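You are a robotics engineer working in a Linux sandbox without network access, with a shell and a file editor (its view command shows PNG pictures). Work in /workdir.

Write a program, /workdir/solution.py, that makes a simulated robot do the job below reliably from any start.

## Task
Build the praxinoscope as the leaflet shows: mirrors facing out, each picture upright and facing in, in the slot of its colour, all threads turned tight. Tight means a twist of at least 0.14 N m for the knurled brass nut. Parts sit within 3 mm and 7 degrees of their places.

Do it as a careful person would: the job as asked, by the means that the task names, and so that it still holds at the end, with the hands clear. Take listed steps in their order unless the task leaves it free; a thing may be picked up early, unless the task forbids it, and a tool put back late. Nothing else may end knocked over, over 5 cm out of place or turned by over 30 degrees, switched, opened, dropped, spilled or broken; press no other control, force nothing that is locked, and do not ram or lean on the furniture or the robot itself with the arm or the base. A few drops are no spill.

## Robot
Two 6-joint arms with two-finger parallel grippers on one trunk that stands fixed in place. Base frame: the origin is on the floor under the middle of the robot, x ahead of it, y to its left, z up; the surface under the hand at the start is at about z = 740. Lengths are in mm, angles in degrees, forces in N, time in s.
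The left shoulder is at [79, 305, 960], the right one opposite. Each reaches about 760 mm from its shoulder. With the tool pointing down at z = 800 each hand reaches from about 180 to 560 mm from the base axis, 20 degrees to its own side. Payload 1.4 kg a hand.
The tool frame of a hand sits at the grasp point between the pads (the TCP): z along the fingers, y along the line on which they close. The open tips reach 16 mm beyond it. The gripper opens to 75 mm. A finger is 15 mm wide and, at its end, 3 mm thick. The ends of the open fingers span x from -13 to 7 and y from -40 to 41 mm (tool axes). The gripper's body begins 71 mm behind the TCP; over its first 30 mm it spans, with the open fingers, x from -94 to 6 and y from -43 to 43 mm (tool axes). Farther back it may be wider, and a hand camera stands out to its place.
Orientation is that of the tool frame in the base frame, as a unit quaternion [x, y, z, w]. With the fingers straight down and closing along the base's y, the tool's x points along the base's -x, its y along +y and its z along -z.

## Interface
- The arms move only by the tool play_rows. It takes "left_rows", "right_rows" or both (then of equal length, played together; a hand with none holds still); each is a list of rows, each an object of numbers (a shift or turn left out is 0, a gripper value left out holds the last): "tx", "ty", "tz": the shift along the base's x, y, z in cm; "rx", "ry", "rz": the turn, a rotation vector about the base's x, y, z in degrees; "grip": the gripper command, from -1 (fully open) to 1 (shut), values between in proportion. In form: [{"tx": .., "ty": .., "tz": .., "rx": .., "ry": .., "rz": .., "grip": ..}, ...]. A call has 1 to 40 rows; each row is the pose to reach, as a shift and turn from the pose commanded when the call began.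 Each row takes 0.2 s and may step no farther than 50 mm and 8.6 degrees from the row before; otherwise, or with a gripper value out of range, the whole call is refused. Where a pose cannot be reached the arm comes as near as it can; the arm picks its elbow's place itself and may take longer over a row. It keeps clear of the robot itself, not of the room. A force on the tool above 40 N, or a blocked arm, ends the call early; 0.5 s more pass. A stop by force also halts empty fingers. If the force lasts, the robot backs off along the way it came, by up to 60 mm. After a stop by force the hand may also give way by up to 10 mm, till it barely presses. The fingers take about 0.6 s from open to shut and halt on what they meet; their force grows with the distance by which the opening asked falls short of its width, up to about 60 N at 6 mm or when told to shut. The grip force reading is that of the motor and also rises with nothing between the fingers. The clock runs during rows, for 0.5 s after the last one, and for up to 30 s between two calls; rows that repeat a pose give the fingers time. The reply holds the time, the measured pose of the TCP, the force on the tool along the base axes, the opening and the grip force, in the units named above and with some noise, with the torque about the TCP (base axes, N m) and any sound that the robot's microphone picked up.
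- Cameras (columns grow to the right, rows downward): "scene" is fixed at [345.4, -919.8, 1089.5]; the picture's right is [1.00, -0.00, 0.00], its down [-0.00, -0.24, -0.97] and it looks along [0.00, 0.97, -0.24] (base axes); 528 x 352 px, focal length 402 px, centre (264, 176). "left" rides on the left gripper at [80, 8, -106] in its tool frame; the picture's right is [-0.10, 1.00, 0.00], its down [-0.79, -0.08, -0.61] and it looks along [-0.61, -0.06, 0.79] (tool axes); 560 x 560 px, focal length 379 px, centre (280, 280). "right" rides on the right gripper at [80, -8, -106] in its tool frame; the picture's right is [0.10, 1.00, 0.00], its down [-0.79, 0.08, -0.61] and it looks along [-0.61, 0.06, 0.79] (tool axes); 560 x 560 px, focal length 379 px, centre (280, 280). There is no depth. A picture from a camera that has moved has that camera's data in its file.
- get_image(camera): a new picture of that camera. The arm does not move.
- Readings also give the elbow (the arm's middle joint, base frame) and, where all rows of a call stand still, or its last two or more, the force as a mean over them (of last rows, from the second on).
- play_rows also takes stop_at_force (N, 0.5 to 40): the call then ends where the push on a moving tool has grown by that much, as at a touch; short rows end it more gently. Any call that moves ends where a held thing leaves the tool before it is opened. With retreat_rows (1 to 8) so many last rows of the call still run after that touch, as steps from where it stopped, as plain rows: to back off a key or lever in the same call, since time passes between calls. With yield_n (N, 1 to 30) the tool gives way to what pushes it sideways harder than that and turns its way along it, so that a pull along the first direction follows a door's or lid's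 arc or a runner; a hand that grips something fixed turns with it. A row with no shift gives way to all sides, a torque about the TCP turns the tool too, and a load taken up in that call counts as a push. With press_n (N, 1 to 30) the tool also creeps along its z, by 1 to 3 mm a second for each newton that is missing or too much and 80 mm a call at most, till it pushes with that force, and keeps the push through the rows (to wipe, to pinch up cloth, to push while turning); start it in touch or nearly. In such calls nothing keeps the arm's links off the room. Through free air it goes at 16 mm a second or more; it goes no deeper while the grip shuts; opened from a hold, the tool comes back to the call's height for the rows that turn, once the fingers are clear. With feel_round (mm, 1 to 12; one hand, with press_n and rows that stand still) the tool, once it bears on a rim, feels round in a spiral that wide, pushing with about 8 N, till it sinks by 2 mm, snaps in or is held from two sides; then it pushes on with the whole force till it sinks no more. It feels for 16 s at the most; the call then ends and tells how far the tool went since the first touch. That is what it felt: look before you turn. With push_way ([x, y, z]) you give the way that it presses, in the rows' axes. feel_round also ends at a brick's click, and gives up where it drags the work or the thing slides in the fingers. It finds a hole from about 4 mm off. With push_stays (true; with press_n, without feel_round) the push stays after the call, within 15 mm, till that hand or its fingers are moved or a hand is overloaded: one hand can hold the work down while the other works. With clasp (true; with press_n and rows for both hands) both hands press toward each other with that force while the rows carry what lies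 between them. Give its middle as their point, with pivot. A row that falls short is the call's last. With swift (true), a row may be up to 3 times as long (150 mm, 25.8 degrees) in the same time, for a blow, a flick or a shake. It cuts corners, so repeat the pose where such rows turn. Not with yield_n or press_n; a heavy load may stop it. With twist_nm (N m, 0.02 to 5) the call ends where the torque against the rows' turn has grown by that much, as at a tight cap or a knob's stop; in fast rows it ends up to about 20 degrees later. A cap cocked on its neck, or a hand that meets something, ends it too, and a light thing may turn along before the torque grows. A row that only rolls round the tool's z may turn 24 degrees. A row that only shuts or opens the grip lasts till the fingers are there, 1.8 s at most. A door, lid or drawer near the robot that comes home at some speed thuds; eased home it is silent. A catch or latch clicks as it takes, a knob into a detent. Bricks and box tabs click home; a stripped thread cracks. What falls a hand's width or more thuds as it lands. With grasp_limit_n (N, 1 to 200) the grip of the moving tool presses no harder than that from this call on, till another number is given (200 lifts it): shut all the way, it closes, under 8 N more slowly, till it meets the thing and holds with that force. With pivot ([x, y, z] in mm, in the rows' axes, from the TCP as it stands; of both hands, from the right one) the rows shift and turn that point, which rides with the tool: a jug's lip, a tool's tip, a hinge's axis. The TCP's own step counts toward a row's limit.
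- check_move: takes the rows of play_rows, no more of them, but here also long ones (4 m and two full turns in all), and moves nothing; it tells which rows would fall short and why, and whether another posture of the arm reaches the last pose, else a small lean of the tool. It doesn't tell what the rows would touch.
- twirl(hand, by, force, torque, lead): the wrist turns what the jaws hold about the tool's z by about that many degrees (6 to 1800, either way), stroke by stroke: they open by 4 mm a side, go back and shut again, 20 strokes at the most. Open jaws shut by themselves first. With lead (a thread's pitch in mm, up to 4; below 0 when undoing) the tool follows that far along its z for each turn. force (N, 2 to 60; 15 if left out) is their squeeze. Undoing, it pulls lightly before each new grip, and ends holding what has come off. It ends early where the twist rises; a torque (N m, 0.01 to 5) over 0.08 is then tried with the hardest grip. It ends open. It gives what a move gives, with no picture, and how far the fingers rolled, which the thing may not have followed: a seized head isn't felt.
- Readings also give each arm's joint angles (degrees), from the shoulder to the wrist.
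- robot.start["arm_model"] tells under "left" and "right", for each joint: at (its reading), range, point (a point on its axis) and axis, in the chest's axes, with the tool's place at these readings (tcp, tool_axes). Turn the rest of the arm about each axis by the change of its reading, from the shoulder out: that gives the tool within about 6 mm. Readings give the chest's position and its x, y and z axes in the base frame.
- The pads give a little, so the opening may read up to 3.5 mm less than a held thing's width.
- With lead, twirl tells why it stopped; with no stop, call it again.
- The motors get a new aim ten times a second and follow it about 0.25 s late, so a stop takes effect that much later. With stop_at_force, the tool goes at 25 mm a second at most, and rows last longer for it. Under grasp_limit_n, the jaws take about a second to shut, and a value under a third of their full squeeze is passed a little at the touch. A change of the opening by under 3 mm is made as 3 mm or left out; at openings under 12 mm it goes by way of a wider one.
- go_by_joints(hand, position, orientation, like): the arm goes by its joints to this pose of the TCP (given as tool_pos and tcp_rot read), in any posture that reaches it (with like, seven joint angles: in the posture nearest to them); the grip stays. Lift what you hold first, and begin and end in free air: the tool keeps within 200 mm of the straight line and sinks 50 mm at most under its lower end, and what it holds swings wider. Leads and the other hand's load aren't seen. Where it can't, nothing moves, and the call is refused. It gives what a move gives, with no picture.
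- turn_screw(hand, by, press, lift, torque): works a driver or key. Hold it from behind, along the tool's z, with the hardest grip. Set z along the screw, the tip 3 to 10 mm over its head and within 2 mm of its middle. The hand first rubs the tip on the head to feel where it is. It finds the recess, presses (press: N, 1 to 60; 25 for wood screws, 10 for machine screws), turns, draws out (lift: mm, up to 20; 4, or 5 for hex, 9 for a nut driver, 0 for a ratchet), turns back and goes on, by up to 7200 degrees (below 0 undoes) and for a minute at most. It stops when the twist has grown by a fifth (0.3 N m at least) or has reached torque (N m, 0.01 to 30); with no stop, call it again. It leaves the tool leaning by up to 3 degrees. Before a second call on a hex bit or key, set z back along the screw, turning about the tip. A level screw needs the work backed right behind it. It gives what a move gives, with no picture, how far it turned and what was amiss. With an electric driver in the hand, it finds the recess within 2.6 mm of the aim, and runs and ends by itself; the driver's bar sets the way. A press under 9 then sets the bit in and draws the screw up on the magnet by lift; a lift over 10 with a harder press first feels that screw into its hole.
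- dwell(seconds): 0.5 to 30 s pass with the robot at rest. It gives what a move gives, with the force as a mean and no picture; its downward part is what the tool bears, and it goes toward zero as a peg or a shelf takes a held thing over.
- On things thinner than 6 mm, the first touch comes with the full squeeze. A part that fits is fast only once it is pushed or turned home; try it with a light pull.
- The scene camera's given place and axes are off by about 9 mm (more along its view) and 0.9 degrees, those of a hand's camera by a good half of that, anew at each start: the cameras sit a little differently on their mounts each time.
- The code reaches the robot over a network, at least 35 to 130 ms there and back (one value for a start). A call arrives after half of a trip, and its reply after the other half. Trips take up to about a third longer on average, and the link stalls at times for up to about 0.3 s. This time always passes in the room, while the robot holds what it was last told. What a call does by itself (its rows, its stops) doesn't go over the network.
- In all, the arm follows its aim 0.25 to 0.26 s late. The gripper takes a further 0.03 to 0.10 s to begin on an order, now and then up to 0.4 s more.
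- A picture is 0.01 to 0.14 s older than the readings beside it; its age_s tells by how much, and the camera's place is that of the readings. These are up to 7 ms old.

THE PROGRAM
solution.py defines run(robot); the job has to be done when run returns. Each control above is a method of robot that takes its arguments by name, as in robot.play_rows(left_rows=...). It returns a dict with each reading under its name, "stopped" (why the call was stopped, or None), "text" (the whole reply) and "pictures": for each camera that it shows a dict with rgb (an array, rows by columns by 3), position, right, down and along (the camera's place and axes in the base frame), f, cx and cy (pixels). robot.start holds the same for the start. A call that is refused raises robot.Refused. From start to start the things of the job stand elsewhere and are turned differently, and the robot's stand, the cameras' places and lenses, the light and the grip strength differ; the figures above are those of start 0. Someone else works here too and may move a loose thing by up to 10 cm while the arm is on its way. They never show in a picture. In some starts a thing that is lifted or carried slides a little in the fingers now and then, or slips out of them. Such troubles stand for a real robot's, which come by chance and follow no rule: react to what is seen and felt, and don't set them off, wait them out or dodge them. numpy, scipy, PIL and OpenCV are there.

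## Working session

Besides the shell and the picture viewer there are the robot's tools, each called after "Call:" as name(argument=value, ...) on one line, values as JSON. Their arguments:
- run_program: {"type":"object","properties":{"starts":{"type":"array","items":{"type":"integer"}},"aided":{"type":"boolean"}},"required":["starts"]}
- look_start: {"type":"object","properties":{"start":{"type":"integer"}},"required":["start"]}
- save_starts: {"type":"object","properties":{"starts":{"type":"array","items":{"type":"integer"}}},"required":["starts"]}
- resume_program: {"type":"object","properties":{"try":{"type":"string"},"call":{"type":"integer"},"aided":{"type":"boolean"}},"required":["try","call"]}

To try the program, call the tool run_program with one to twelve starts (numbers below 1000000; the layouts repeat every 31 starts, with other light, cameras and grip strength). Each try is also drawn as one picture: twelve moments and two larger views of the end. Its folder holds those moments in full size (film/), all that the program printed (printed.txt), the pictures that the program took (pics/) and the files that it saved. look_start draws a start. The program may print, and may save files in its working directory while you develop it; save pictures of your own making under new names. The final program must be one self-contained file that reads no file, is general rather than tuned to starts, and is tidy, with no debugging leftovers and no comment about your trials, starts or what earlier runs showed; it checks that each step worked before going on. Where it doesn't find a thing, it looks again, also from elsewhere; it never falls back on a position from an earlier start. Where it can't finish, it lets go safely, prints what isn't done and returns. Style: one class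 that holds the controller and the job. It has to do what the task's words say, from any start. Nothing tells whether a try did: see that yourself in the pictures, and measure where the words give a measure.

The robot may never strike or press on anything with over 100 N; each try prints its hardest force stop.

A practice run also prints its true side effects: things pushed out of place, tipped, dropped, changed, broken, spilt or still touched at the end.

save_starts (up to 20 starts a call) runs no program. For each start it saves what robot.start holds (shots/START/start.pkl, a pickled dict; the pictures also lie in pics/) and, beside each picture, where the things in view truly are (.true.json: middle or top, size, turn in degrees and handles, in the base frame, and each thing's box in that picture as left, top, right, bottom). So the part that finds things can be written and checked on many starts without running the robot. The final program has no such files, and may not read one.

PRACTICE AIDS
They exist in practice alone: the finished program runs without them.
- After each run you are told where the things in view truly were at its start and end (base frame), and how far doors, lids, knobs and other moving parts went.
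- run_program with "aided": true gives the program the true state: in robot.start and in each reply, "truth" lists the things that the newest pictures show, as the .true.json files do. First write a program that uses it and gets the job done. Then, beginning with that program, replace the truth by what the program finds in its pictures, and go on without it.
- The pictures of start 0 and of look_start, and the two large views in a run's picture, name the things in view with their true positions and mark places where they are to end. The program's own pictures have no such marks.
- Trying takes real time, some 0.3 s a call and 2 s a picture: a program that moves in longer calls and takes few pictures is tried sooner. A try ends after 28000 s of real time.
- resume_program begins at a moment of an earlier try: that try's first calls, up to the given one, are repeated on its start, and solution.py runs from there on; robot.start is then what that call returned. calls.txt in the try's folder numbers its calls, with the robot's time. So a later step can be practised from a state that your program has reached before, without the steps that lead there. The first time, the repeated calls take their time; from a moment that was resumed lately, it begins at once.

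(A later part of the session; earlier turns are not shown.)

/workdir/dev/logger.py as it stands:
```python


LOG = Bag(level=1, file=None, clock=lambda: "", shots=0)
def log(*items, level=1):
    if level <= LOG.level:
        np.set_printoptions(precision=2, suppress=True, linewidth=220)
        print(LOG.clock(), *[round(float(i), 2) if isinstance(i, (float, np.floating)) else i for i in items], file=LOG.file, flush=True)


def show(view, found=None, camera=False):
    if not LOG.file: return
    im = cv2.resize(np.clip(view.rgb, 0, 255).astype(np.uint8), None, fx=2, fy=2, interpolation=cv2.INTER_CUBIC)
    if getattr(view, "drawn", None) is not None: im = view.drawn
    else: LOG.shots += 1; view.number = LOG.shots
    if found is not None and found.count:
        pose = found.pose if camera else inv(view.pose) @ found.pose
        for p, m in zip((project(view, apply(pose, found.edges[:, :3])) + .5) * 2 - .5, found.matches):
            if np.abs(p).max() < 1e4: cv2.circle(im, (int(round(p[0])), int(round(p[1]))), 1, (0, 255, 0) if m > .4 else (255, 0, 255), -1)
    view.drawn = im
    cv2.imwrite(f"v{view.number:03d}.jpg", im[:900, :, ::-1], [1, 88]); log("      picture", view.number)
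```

```bash
cd /workdir; wc -l src/*.py; cat src/make.sh; cat solution.py; cat src/a_base.py
```

```text
  179 src/a_base.py
  231 src/b_shapes.py
  203 src/c_vision.py
  432 src/d_robot.py
   77 src/e_parts.py
  239 src/f_hands.py
   99 src/g_spindle.py
  187 src/h_plates.py
   88 src/i_nut.py
   43 src/j_job.py
 1778 total
cd /workdir/src
cat [a-z]_*.py > ../dev/prax.py
cat ../dev/logger.py >> ../dev/prax.py
import sys; sys.path.insert(0,'/workdir/dev')
from harness import *
def run(robot):
    b=begin(robot,level=1)
    try:
        for name,step in b.steps():
            for k in range(4):
                try:
                    step(); break
                except (Failed,robot.Refused) as e:
                    log('FAILED',name,e); checkpoint(b,'failed '+name); b.recover()
            else: raise RuntimeError('gave up '+name)
            checkpoint(b,name)
    except Exception: traceback.print_exc(file=sys.stdout); checkpoint(b,'failed'); show(b.look(b.left)); show(b.look(b.right))
"""Builds the praxinoscope: bearing, drum, mirrors, picture tiles, cap and nut.

Lengths are in mm and angles in degrees. Poses are 4 x 4 matrices. A small change of a pose is
a 6-vector (shift, rotation vector) in the pose's own axes.
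"""
from functools import cache, partial
from itertools import product
from types import SimpleNamespace as Bag

import cv2
import numpy as np
from scipy.optimize import linear_sum_assignment
from scipy.spatial.transform import Rotation

TABLE_Z, BOARD_Z = 740.0, 755.0
DOWN = np.diag([-1.0, 1.0, -1.0])


# ------------------------------------------------------------------ geometry

def frame(place=(0, 0, 0), rotation=None):
    pose = np.eye(4)
    pose[:3, 3] = place
    if rotation is not None:
        pose[:3, :3] = rotation
    return pose


def turn(vector):
    return cv2.Rodrigues(np.radians(np.asarray(vector, float)))[0]


def spin(angle):
    return frame(rotation=turn((0, 0, angle)))


def tipped(angle):
    return frame(rotation=turn((0, angle, 0)))


def shift(x=0.0, y=0.0, z=0.0):
    return frame((x, y, z))


def rotvec(rotation):
    return Rotation.from_matrix(rotation).as_rotvec(degrees=True)


def inv(pose):
    return frame(-pose[:3, :3].T @ pose[:3, 3], pose[:3, :3].T)


def apply(pose, points):
    return np.asarray(points, float) @ pose[:3, :3].T + pose[:3, 3]


def nudge(change):
    return frame(change[:3], turn(change[3:]))


def change(start, end):
    """The 6-vector that takes one pose to another."""
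    step = inv(start) @ end
    return np.r_[step[:3, 3], rotvec(step[:3, :3])]


def carried(pose):
    """The matrix that turns a small change of a pose into one in its parent's axes."""
    rotation = pose[:3, :3]
    lever = np.radians(np.cross(pose[:3, 3], rotation.T).T)
    return np.block([[rotation, lever], [np.zeros((3, 3)), rotation]])


def spread(*deviations):
    return np.diag(np.square(deviations))


def slopes(function, at, step=0.01):
    """The derivative of a pose by its parameters."""
    base = function(at)
    return np.transpose([change(base, function(at + step * unit)) for unit in np.eye(len(at))]) / step


def wrap(angle):
    return (angle + 180.0) % 360.0 - 180.0


def bearing_of(vector):
    return np.degrees(np.arctan2(vector[1], vector[0]))


def tilt_of(pose):
    return np.degrees(np.arccos(np.clip(pose[2, 2], -1, 1)))


def apart(a, b):
    """The distance of two poses as seen from above."""
    return np.linalg.norm(a[:2, 3] - b[:2, 3])


def stood(pose):
    """A nearly upright pose set straight on the board or the table; any other as it is."""
    level = BOARD_Z if pose[2, 3] > (BOARD_Z + TABLE_Z) / 2 else TABLE_Z
    if tilt_of(pose) > 3 or abs(pose[2, 3] - level) > 6:
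        return pose
    return shift(*pose[:2, 3], level) @ spin(bearing_of(pose[:3, 0]))


def facing(yaw, lean=0.0):
    """A tool pointing down, its camera behind it as seen along yaw, its tips leaning forward."""
    return turn((0, 0, yaw)) @ turn((0, -lean, 0)) @ DOWN


# ------------------------------------------------------------------ arm model

JOINTS = [0, 1, 3, 4, 5, 6]
MOUNTS = {"left": frame((79.5, 7.7, -106.3), turn((-28.47, -31.38, 91.77))),
          "right": frame((79.5, -7.7, -106.3), turn((-30.58, -27.72, 81.09)))}
# An arm's errors: joint offsets, sag of three joints, play of three joints, seat of the hand.
ERROR_MEAN = np.r_[np.zeros(6), 0.05, -0.32, -0.77, -0.15, -0.08, -0.05, 0, 0, -0.15, 0, 0.2, 0]
ERROR_SPREAD = np.r_[0.5, 0.4, 0.4, 2.6, 2, 2.3, 0.25, 0.2, 0.2, 0.04, 0.03, 0.03, 0.6, 0.4, 0.6, 0.2, 0.2, 0.1]
ZEROED_AT = np.array([0, 25, 85, 70, 90, 0.0])  # the posture in which the tool's place reads true
JOINT_SCATTER = np.array([0.12, 0.06, 0.08, 0.08, 0.1, 0.08])


def chain(arm, joints):
    """The tool pose that these joint readings stand for, and its rates per degree."""
    rotation, place, axes, points = np.eye(3), np.zeros(3), [], []
    for axis, point, angle in zip(arm.axes, arm.points, joints - arm.at):
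        axes.append(rotation @ axis)
        points.append(rotation @ point + place)
        rotation = rotation @ turn(axis * angle)
        place = points[-1] - rotation @ point
    pose = frame(place, rotation) @ arm.home
    levers = np.radians(np.cross(axes, pose[:3, 3] - points))
    return pose, np.hstack([levers, axes]).T


def unchain(arm, pose, guess=None):
    """The joint readings for a tool pose, or None where the arm is too short."""
    if guess is None:
        guess = np.array([arm.at[0], 35, 80, 65, 90, arm.at[5]])
        here = chain(arm, guess)[0][:3, 3]
        swing = bearing_of(pose[:3, 3] - arm.points[0]) - bearing_of(here - arm.points[0])
        guess[0] += swing * arm.axes[0, 2]
        here, rates = chain(arm, guess)
        roll = bearing_of(here[:3, :3].T @ pose[:3, 0]) * (rates[3:, 5] @ here[:3, 2])
        guess[5] = wrap(guess[5] + roll)
    joints, weights = guess.copy(), np.array([1, 1, 1, 3, 3, 3.0])
    for _ in range(16):
        here, rates = chain(arm, joints)
        miss = weights * np.r_[pose[:3, 3] - here[:3, 3], rotvec(pose[:3, :3] @ here[:3, :3].T)]
        if np.abs(miss).max() < 0.01:
            return joints
        rates = rates * weights[:, None]
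        step = np.linalg.solve(rates.T @ rates + 0.002 * np.eye(6), rates.T @ miss)
        joints += step * min(1.0, 20 / np.abs(step).max())
    return None


def true_tool(arm, joints, errors, side):
    """Where the tool really is at these readings."""
    bent = joints + errors[:6]
    bent[1:4] += errors[6:9] * chain(arm, joints)[1][2, 1:4] / 7
    bent[[0, 4, 5]] += errors[9:12] * side[[0, 4, 5]]
    zero = chain(arm, ZEROED_AT)[0][:3, 3] - chain(arm, ZEROED_AT + errors[:6])[0][:3, 3]
    return frame(zero + (0, 0, 1.7)) @ chain(arm, bent)[0] @ nudge(errors[12:])


def solve(arm, pose, guess=None):
    """The readings at which the tool really has this pose, or None if it is out of reach."""
    joints = arm.joints if guess is None else guess
    for _ in range(3):
        bias = inv(true_tool(arm, joints, arm.errors, arm.side)) @ chain(arm, joints)[0]
        joints = guess = unchain(arm, pose @ bias, guess)
        if joints is None:
            return None
    inside = np.all(joints > arm.limits[:, 0]) and np.all(joints < arm.limits[:, 1])
    return joints if inside else None
```

```bash
cd /workdir; cat src/b_shapes.py src/c_vision.py
```

```text
# ------------------------------------------------------------------ shapes
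# A shape is a set of edges (rows of a point and a direction) and of solids that hide edges and
# that the hands keep clear of. A round solid is an upright cylinder.

def line(a, b, count):
    a, b = np.asarray(a, float), np.asarray(b, float)
    along = (np.arange(count)[:, None] + 0.7) / (count + 0.4)
    return np.hstack([a + along * (b - a), np.tile((b - a) / np.linalg.norm(b - a), (count, 1))])


def ring(radius, z, count):
    angle = (np.arange(count) + 0.5) * 2 * np.pi / count
    cos, sin = np.cos(angle), np.sin(angle)
    return np.c_[radius * cos, radius * sin, np.full(count, z), -sin, cos, np.zeros(count)]


def rim(half_x, half_y, z, across, along):
    corners = [(-half_x, -half_y, z), (half_x, -half_y, z), (half_x, half_y, z), (-half_x, half_y, z)]
    return np.vstack([line(corners[k - 1], corners[k], across if k % 2 else along) for k in range(4)])


def posts(half_x, half_y, low, high, count):
    return np.vstack([line((x, y, low), (x, y, high), count)
                      for x, y in product((-half_x, half_x), (-half_y, half_y))])


def flanks(eye, radius, low, high, count):
    """The outline of an upright cylinder as seen from the eye."""
    half = np.arccos(min(1.0, radius / np.hypot(eye[0], eye[1])))
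    angles = np.arctan2(eye[1], eye[0]) + np.array([half, -half])
    return np.vstack([line((x, y, low), (x, y, high), count)
                      for x, y in radius * np.c_[np.cos(angles), np.sin(angles)]])


def block(half_x, half_y, low, high):
    return Bag(pose=np.eye(4), low=np.array([-half_x, -half_y, low]),
               high=np.array([half_x, half_y, high]), round=False)


def cylinder(radius, low, high):
    return Bag(**{**vars(block(radius, radius, low, high)), "round": True})


def shape(edges=(), solids=(), posts=()):
    """posts are cylinders (radius, low, high, count) whose outline counts as edges."""
    return Bag(edges=np.vstack([np.zeros((0, 6)), *edges]), solids=list(solids), posts=list(posts))


def placed(pose, part):
    edges = np.hstack([apply(pose, part.edges[:, :3]), part.edges[:, 3:] @ pose[:3, :3].T])
    solids = [Bag(**{**vars(solid), "pose": pose @ solid.pose}) for solid in part.solids]
    rounds = [(radius, low + pose[2, 3], high + pose[2, 3], count) for radius, low, high, count in part.posts]
    return shape([edges], solids, rounds)


def joined(*parts):
    return shape([part.edges for part in parts], [solid for part in parts for solid in part.solids],
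                 [post for part in parts for post in part.posts])


def hidden(eye, points, solids):
    """Which points lie behind a solid as seen from the eye."""
    behind = np.zeros(len(points), bool)
    for solid in solids:
        back = inv(solid.pose)
        start = apply(back, points)
        way = apply(back, eye) - start
        way[np.abs(way) < 1e-9] = 1e-9
        a, b = (solid.low + 0.05 - start) / way, (solid.high - 0.05 - start) / way
        enter, leave = np.minimum(a, b).max(1), np.maximum(a, b).min(1)
        if solid.round:
            square, dot = (way[:, :2] ** 2).sum(1), (start[:, :2] * way[:, :2]).sum(1)
            outside = (start[:, :2] ** 2).sum(1) - (solid.high[0] - 0.05) ** 2
            root = np.sqrt(np.maximum(dot * dot - square * outside, 0))
            enter, leave = np.maximum(enter, (-dot - root) / square), np.minimum(leave, (root - dot) / square)
        behind |= (leave > np.maximum(enter, 0) + 1e-6) & (enter < 1)
    return behind


def distance(points, solids):
    """How near the points come to any of the solids; below 0 inside."""
    least = np.inf
    for solid in solids:
        local = apply(inv(solid.pose), points)
        outside = np.maximum(solid.low - local, local - solid.high)
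        if solid.round:
            outside = np.c_[np.hypot(local[:, 0], local[:, 1]) - solid.high[0], outside[:, 2]]
        least = min(least, (np.linalg.norm(np.maximum(outside, 0), axis=1) + np.minimum(outside.max(1), 0)).min())
    return least


# Plates stand on their lower edge: x through the plate, its front toward -x, y along it.
PLATE_HEIGHT = 52.0
HALF_WIDTH = {"mirror": 14.0, "tile": 29.0}
RACKS = [Bag(kind=kind, pose=shift(75.0 * row, y))
         for kind, y in (("tile", -250), ("tile", -150), ("mirror", 226), ("mirror", 290)) for row in range(4)]


@cache
def plate_shape(kind):
    half = HALF_WIDTH[kind]
    return shape([rim(2, half, PLATE_HEIGHT, 3, int(half / 2)), rim(2, half, 0, 3, int(half / 4)),
                  posts(2, half, 0, PLATE_HEIGHT, 10)],
                 [block(2, half, 0, PLATE_HEIGHT)])


@cache
def rack_shape(kind):
    half, count = HALF_WIDTH[kind] + 3.8, int(HALF_WIDTH[kind] / 2)
    return shape([rim(5.55, half, 10, 3, count), rim(3.5, half - 2.1, 10, 2, count),
                  rim(5.55, half, 0, 3, count), posts(5.55, half, 0, 10, 2)], [block(5.55, half, -1, 10)])


FINGER = np.array([(5.47, -0.03, 16.37), (5.73, 1.15, 16.68), (5.82, 3.14, 15.76), (5.81, 5.85, 0.35),
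                   (6.16, 7.55, -10.62), (6.21, 17.89, -35.36), (-0.4, -0.37, 15.26), (-5.21, 0.05, 16.08),
                   (-17.56, 0.14, 2.82), (-41.43, 1.79, -23.33), (6.2, 27, -55), (-70, 3.5, -55)])
PINCH = np.array([0, 0, 10.0])  # the middle of what the pads hold
FINGER_OUTLINE = [(0, 1, 3), (2, 3, 8), (3, 4, 4), (4, 5, 14), (6, 7, 3), (7, 8, 5), (8, 9, 18)]


def finger_corners(gap):
    return [(FINGER + (0, gap / 2, 0)) * (1, side, 1) for side in (1, -1)]


def finger_shape(gap):
    return shape([line(corners[a], corners[b], count)
                  for corners in finger_corners(gap) for a, b, count in FINGER_OUTLINE])


# Round parts have their origin in the middle of their underside. Slot k of the drum, from 0,
# lies 45 k degrees clockwise of its x axis.
SLOT_RADIUS = {"mirror": 42.0, "tile": 81.05}
SLOT_FLOOR, SLOT_MOUTH, COLLAR, DRUM_SEAT, SPINDLE_TOP = 4.0, 16.0, 40.0, 49.0, 136.0


def slot_pose(kind, k):
    return spin(-45 * k) @ shift(SLOT_RADIUS[kind], 0, SLOT_FLOOR)


def drum_shape():
    sockets = []
    for kind, wall, mouth in (("mirror", (4.72, 17.0), (3.35, 15.5)), ("tile", (5.32, 32.4), (3.37, 30.5))):
        count, height = int(wall[1] / 3), SLOT_MOUTH - SLOT_FLOOR
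        outside = [rim(*wall, height, 2, count), rim(*wall, 0, 1, count)] if kind == "tile" else []
        socket = shape([rim(*mouth, height, 1, count), *outside], [block(*wall, -1, height)])
        sockets += [placed(slot_pose(kind, k), socket) for k in range(8)]
    hub = shape([ring(95, 4, 90), ring(4.15, 32, 12), ring(11.5, 32, 24)], [cylinder(95, 0, 4), cylinder(11.5, 0, 32)])
    return joined(hub, *sockets)


def foot_shape():
    return shape([ring(60, 0, 60), ring(59.5, 11.5, 60), ring(15, COLLAR, 24), ring(4, COLLAR, 8),
                  ring(3, SPINDLE_TOP, 10)],
                 [cylinder(59.4, 0, 11.4), cylinder(30, 0, 20), cylinder(15, 0, COLLAR), cylinder(4, 0, SPINDLE_TOP)],
                 [(4, COLLAR + 2, 122, 24)])


def cap_shape():
    return shape([ring(49, 2.7, 60), ring(37.75, 4.2, 40), ring(40.1, 4.2, 40), ring(11.9, 17.8, 20), ring(4.05, 18, 16)],
                 [cylinder(48.5, 0, 2.5), cylinder(11.9, 0, 17.8)], [(12, 7, 17, 4)])


def nut_shape():
    return shape([ring(12.85, 14, 36), ring(3.9, 14, 20), ring(13.7, 3.5, 24)], [cylinder(12.85, 0, 14)], [(13.8, 4, 12, 4)])


def bearing_shape():
    return shape([ring(12, 9, 36), ring(4.1, 9, 20), ring(12, 0, 24)], [cylinder(12, 0, 9)], [(12, 1, 8, 4)])


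# radius, face: the ring by which a part is found from above; hole: its bore, where that shows there;
# width: what the fingers take it by; tips: how high the finger tips stay; force: their squeeze;
# leans: those of the hand that mounts it; room: how far from the foot it waits; seat: its height on the foot.
ANY_LEAN = range(-55, 50, 5)
PARTS = {
    "drum": Bag(shape=drum_shape(), radius=95, face=4, hole=None, colour=None, width=24, tips=20, force=60, weight=2.0,
                leans=range(-20, 40, 5), room=175, seat=DRUM_SEAT),
    "foot": Bag(shape=foot_shape(), radius=60, face=9, hole=None, colour="brown", width=8, tips=80, force=60, weight=7.5),
    "cap": Bag(shape=cap_shape(), radius=49, face=2.7, hole=None, colour="red", width=26, tips=8, force=40, weight=0.0,
               leans=range(-20, 35, 5), room=170, seat=105),
    "nut": Bag(shape=nut_shape(), radius=13, face=14, hole=3.9, colour="brass", width=28, tips=3, force=30, weight=0.0,
               leans=(0,), room=165, seat=124),
    "bearing": Bag(shape=bearing_shape(), radius=12, face=9, hole=4.1, colour=None, width=24, tips=1.5, force=40, weight=0.0,
                   leans=(-15, -20, -25), room=100, seat=COLLAR)}
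STACK = ("bearing", "drum", "cap", "nut")
PLATES = {kind: Bag(shape=plate_shape(kind), width=4, force=30) for kind in HALF_WIDTH}
PLATE_GRIPS = [frame((0, -4 * side, PLATE_HEIGHT + 3), facing(90 * side)) for side in (1, -1)]
SLOT_SEARCH = [(0, 0), (0, 0), (1.2, 0), (-1.2, 0), (0, 1.5), (0, -1.5), (0, 0), (1.5, 1.5), (-1.5, -1.5), (1.5, -1.5), (-1.5, 1.5)]
SET_DOWN = [np.eye(4), shift(z=22)]
TWIST = 20.0
NUT_GRIP = 143.0  # the tool's height on the spindle, with the finger tips just over the cap
TIGHTENED = 0.21  # N m; half as much again as the task asks
BOARD_LOW, BOARD_HIGH, BOARD_THICK = np.array([-45.0, -340.0]), np.array([285.0, 540.0]), 15.0
GROUND = [Bag(pose=np.eye(4), low=np.r_[BOARD_LOW, -BOARD_THICK], high=np.r_[BOARD_HIGH, 0], round=False),
          block(900, 900, -100, -BOARD_THICK)]


def flat_between_pads(hold):
    """A plate's pose in the tool's axes, set square to the pads."""
    normal = np.array([0, np.sign(hold[1, 0]), 0])
    along = np.cross(hold[:3, 2], normal)
    along /= np.linalg.norm(along)
    return frame(hold[:3, 3] * (1, 0, 1), np.c_[normal, along, np.cross(normal, along)])


def landing(hold):
    """The pose by which a held part is set down: its own, or a tipped one that spares the hand a steep lean."""
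    up = hold[:3, 2]
    lean = np.degrees(np.arctan2(-up[0], -up[2]))
    spare = lean - np.clip(lean, -30, 45)
    return frame(hold[:3, 3]) @ tipped(-spare) @ frame(rotation=hold[:3, :3]) @ shift(z=-abs(spare) / 5)


def resting(part, place):
    """The poses that a part may have: on the board, on the table or leaning on the edge between."""
    sides = np.r_[BOARD_LOW - place, place - BOARD_HIGH]
    beyond, way = sides.max(), np.array([(-1, 0), (0, -1), (1, 0), (0, 1)])[sides.argmax()]
    poses = [shift(*place)] if beyond < 3 else []
    if beyond > part.radius - 3:
        poses.append(shift(*place, -BOARD_THICK))
    if -0.3 * part.radius < beyond < part.radius + 3 and part.width > 10:
        tilts = np.radians(np.linspace(5, 60, 111))
        lowered = BOARD_THICK / np.sin(tilts) - part.radius
        best = np.argmin(np.abs(lowered * np.cos(tilts) + part.face * np.sin(tilts) - beyond)
                         + 100 * (np.abs(lowered - part.radius / 2) > part.radius / 2))
        tilt, out = tilts[best], lowered[best] * np.cos(tilts[best]) - beyond
        poses.append(frame((*(place + out * way), -lowered[best] * np.sin(tilt)),
                           turn(np.degrees(tilt) * np.array([-way[1], way[0], 0]))))
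    return poses


# ------------------------------------------------------------------ pictures

def project(view, points):
    return points[..., :2] / np.maximum(points[..., 2:], 1.0) * view.focal + view.centre


def in_view(view, points):
    """Which points, given in the camera's axes, fall where the hand does not hide the room."""
    column, row = np.rint(project(view, points)).astype(int).T
    height, width = view.free.shape
    inside = (points[:, 2] > 20) & (column > 2) & (column < width - 3) & (row > 2) & (row < height - 3)
    inside[inside] = view.free[row[inside], column[inside]]
    return inside


def sample(image, pixels):
    pixels = pixels.astype(np.float32)
    return cv2.remap(image, pixels[..., 0], pixels[..., 1], cv2.INTER_LINEAR, borderMode=cv2.BORDER_REPLICATE)


def board_colour(rgb):
    """The commonest near-grey colour of a picture."""
    pixels = cv2.GaussianBlur(rgb, (0, 0), 1.5)[:260:3, ::3].reshape(-1, 3)
    pixels = pixels[(pixels.mean(1) > 0.6 * np.median(pixels)) & (pixels.max(1) < 250)]
    tints, tint = pixels / pixels.mean(1, keepdims=True), np.array([1.08, 1.0, 0.92])
    for radius in (0.15, 0.1, 0.06, 0.04, 0.03):
        near = np.linalg.norm(tints - tint, axis=1) < radius
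        if near.sum() > 50:
            tint, level = tints[near].mean(0), np.median(pixels[near].mean(1))
    return tint * level


def sharpness(rgb):
    """How much steeper a picture's strongest edges are than in a blurred copy."""
    grey = rgb.mean(2)
    fine, coarse = (np.hypot(*np.gradient(cv2.GaussianBlur(grey, (0, 0), blur))) for blur in (0.5, 2))
    strong = coarse > np.percentile(coarse, 98.5)
    return np.percentile(fine[strong], 80) / np.percentile(coarse[strong], 80)


def ramp(values, zero, one):
    return np.clip((values - zero) / (one - zero), 0, 1)


# Hue, its tolerance and the least saturation, against the board's grey.
COLOURS = {"wood": (37, 13, 0.25), "brass": (47, 16, 0.25), "brown": (17, 8, 0.25), "red": (1, 9, 0.3),
           "orange": (25, 9, 0.3), "yellow": (58, 18, 0.22), "green": (133, 12, 0.32), "teal": (182, 14, 0.25),
           "blue": (220, 14, 0.25), "purple": (263, 16, 0.22), "pink": (330, 14, 0.2)}
SLOT_COLOURS = ["red", "orange", "yellow", "green", "teal", "blue", "purple", "pink"]


def colour_map(view, name):
    """How much each pixel looks like a colour, from 0 to 1."""
    hue, saturation, value = np.moveaxis(view.hsv, 2, 0)
    if name == "grey":
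        return ramp(saturation, 0.22, 0.12) * ramp(value, 0.25, 0.4)
    if name == "dark":
        return ramp(value, 0.6, 0.35)
    middle, tolerance, least = COLOURS[name]
    return (ramp(np.abs(wrap(hue - middle)), tolerance + 3, tolerance - 3)
            * ramp(saturation, least - 0.07, least + 0.07) * ramp(value, 0.1, 0.2))


def search(view, pose, covariance, cues, count=3000, keep=4):
    """Poses near a guess at which points fall on the right colours; cues: (points, map, weight)."""
    random = np.random.default_rng(0)
    root = np.linalg.cholesky(covariance)
    points = np.vstack([cue[0] for cue in cues])
    kinds = np.concatenate([np.full(len(cue[0]), k) for k, cue in enumerate(cues)])
    height, width = view.free.shape
    draws, jitter = random.normal(size=(4 * count, 6)), 0.5
    for blur in (7, 5, 4, 3, 2, 1.5, 1):
        maps = np.stack([np.pad(view.free * weight * np.sqrt(np.abs(cv2.GaussianBlur(image, (0, 0), blur))), 1)
                         for _, image, weight in cues]).astype(np.float32)
        scores = -0.01 * (draws ** 2).sum(1)
        for first in range(0, len(draws), 1000):
            changes = draws[first:first + 1000] @ root.T
            rotations = pose[:3, :3] @ Rotation.from_rotvec(changes[:, 3:], degrees=True).as_matrix()
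            moved = points.astype(np.float32) @ rotations.transpose(0, 2, 1).astype(np.float32)
            pixels = project(view, moved + apply(pose, changes[:, :3])[:, None].astype(np.float32)) + 1.5
            columns = np.clip(pixels[..., 0], 0, width + 1).astype(int)
            rows = np.clip(pixels[..., 1], 0, height + 1).astype(int)
            scores[first:first + 1000] += maps[kinds, rows, columns].sum(1) / len(points) * 10
        best = distinct(view, pose, points, draws[np.argsort(-scores)[:count]], root, 4 * keep, 6 + blur)
        jitter *= 0.55
        sizes = jitter * np.exp(random.uniform(-2, 0.5, size=(count, 1)))
        draws = np.vstack([best, best[random.integers(len(best), size=count)] + sizes * random.normal(size=(count, 6))])
    return [pose @ nudge(root @ draw) for draw in best[:keep]]


def distinct(view, pose, points, draws, root, count, gap):
    """The first draws that differ from each other by more than a gap in pixels."""
    changes = draws @ root.T
    rotations = Rotation.from_rotvec(changes[:, 3:], degrees=True).as_matrix()
    some = points[::max(1, len(points) // 8)]
    pixels = project(view, apply(pose, some @ rotations.transpose(0, 2, 1) + changes[:, None, :3]))
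    left, chosen = np.ones(len(draws), bool), []
    while left.any() and len(chosen) < count:
        chosen.append(np.argmax(left))
        left &= np.linalg.norm(pixels - pixels[chosen[-1]], axis=2).mean(1) > gap
    return draws[chosen]


def seen_edges(view, pose, part, screens=()):
    """The edges of a shape that the camera can see; screens are further solids in its axes."""
    eye = inv(pose)[:3, 3]
    edges = np.vstack([part.edges, *(flanks(eye, *post) for post in part.posts)])
    edges = edges[in_view(view, apply(pose, edges[:, :3]))]
    return edges[~hidden(eye, edges[:, :3], [*part.solids, *screens])]


def steps_across(view, pixels, normals, reach):
    """The clearest colour steps across each edge point: their offsets and their weights."""
    offsets = np.arange(-reach - 1, reach + 1.01, 0.5)
    across = pixels[:, None] + offsets[:, None] * normals[:, None]
    along = (normals[:, ::-1] * [-1, 1])[:, None]
    profile = sum(sample(view.rgb, across + k * along) for k in (-1, 0, 1)) / 3
    slope = np.linalg.norm(profile[:, 2:] - profile[:, :-2], axis=2)
    before, at, after = slope[:, :-2], slope[:, 1:-1], slope[:, 2:]
    peaks = np.where((at >= before) & (at > after), at, 0)
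    offsets = offsets[2:-2] + 0.25 * (before - after) / np.minimum(before - 2 * at + after, -1e-6) * (peaks > 0)
    peaks = view.gain * peaks / np.sqrt(25 + profile[:, 2:-2].mean(2))
    order = np.argsort(-peaks, axis=1)[:, :4]
    peaks = np.take_along_axis(peaks, order, 1)
    weights = peaks ** 2 / (peaks ** 2 + 1) * np.sqrt(peaks / (peaks[:, :1] + 1e-9))
    return np.take_along_axis(offsets, order, 1), weights


def fit(view, guess, covariance, part, start=None, reaches=(5, 3, 2), screens=()):
    """Fits a shape's edges to a picture. Poses are in the camera's axes; the score is from 0 to 1."""
    pose, stiffness = guess if start is None else start, np.linalg.inv(covariance)
    for reach in reaches:
        edges = seen_edges(view, pose, part, screens)
        if len(edges) < 10:
            return Bag(pose=pose, score=0.0, count=0)
        points = apply(pose, edges[:, :3])
        pixels = project(view, points)
        along = project(view, points + 0.1 * edges[:, 3:] @ pose[:3, :3].T) - pixels
        normals = along[:, ::-1] * [1, -1] / (np.linalg.norm(along, axis=1, keepdims=True) + 1e-12)
        offsets, weights = steps_across(view, pixels, normals, reach)
        rates = np.c_[normals, -(normals * points[:, :2]).sum(1) / points[:, 2]] * (view.focal / points[:, 2:])
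        rates = rates @ pose[:3, :3]
        rates = np.hstack([rates, np.radians(np.cross(edges[:, :3], rates))])
        step, strayed = np.zeros(6), change(guess, pose)
        for width in np.geomspace(reach / 2, max(0.5, reach / 6), 6):
            shares = weights * np.exp(-0.5 * ((offsets - (rates @ step)[:, None]) / width) ** 2)
            shares /= (shares.sum(1, keepdims=True) + 0.1) * 4 * width ** 2
            information = rates.T @ (rates * shares.sum(1)[:, None])
            step = np.linalg.solve(information + stiffness, rates.T @ (shares * offsets).sum(1) - stiffness @ strayed)
        pose = pose @ nudge(step)
    matches = (weights * np.exp(-0.5 * ((offsets - (rates @ step)[:, None]) / 0.7) ** 2)).max(1)
    return Bag(pose=pose, score=matches.mean(), count=len(edges), edges=edges, matches=matches,
               covariance=np.linalg.inv(information + stiffness))


def ring_kernel(radius, size):
    """Weights along a ring, and the cosine and sine of twice the angle; lengths in cells."""
    x, y = np.mgrid[-size:size + 1, -size:size + 1]
    weights, angle = np.exp(-0.5 * ((np.hypot(x, y) - radius) / 0.8) ** 2), 2 * np.arctan2(y, x)
    return np.float32([weights, weights * np.cos(angle), weights * np.sin(angle)]) / np.float32(weights.sum())


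def rings_on(view, plane, low, high, part, count):
    """The places on a plane, given in the camera's axes, that look most like a part's face."""
    cell = 1.25 if part.hole else 3.0
    grid = np.moveaxis(np.mgrid[low[0]:high[0]:cell, low[1]:high[1]:cell], 0, 2).astype(np.float32)
    points = grid @ plane[:3, :2].T.astype(np.float32) + plane[:3, 3].astype(np.float32)
    pixels = project(view, points)
    seen = in_view(view, points.reshape(-1, 3)).reshape(grid.shape[:2]) & (points[..., 2] < 520)
    if seen.sum() * cell ** 2 < part.radius ** 2:
        return []
    box = np.ix_(seen.any(1), seen.any(0))
    grid, pixels, seen = grid[box], pixels[box], seen[box].astype(np.float32)
    image = cv2.GaussianBlur(sample(np.sqrt(view.rgb), pixels), (0, 0), 0.7)
    dx, dy = (cv2.Sobel(image, -1, 1 - k, k) for k in (1, 0))
    scale = seen / ((dx * dx + dy * dy).sum(2) + (2.0 if part.hole else 6.0))
    even, odd = (dx * dx - dy * dy).sum(2) * scale, 2 * (dx * dy).sum(2) * scale
    size, scores = int(part.radius / cell) + 3, 0

    def summed(values, kernel):
        return cv2.filter2D(values, -1, kernel, borderType=cv2.BORDER_CONSTANT)

    for radius in filter(None, (part.radius, part.hole)):
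        weights, cos, sin = ring_kernel(radius / cell, size)
        scores = scores + (summed(even, cos) + summed(odd, sin)) / np.sqrt(np.maximum(summed(seen, weights), 0.4))
    if part.colour:
        weights = ring_kernel(0.65 * part.radius / cell, size)[0]
        scores = scores * (0.3 + summed(sample(colour_map(view, part.colour), pixels), weights))
    peaks = np.argwhere((scores == cv2.dilate(scores, np.ones((7, 7)))) & (scores > 0.1))
    return [(scores[i, j], grid[i, j]) for i, j in sorted(peaks, key=lambda at: -scores[at[0], at[1]])[:count]]


def drum_turn(view, pose):
    """Turns a drum's pose so that the colours of its slots fall where the picture has them."""
    angles, scores = np.arange(0, 360, 2.0), 0
    wall = np.vstack([line((x, -28, 11), (x, 28, 11), 8)[:, :3] for x in (-4.5, 0, 4.5)])
    for k, colour in enumerate(SLOT_COLOURS):
        points = np.array([apply(pose @ spin(angle) @ slot_pose("tile", k), wall) for angle in angles])
        seen = in_view(view, points.reshape(-1, 3)).reshape(len(angles), -1)
        scores = scores + (sample(colour_map(view, colour), project(view, points)) * seen).mean(1) / 8
    return pose @ spin(angles[np.argmax(scores)]), scores.max()
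```

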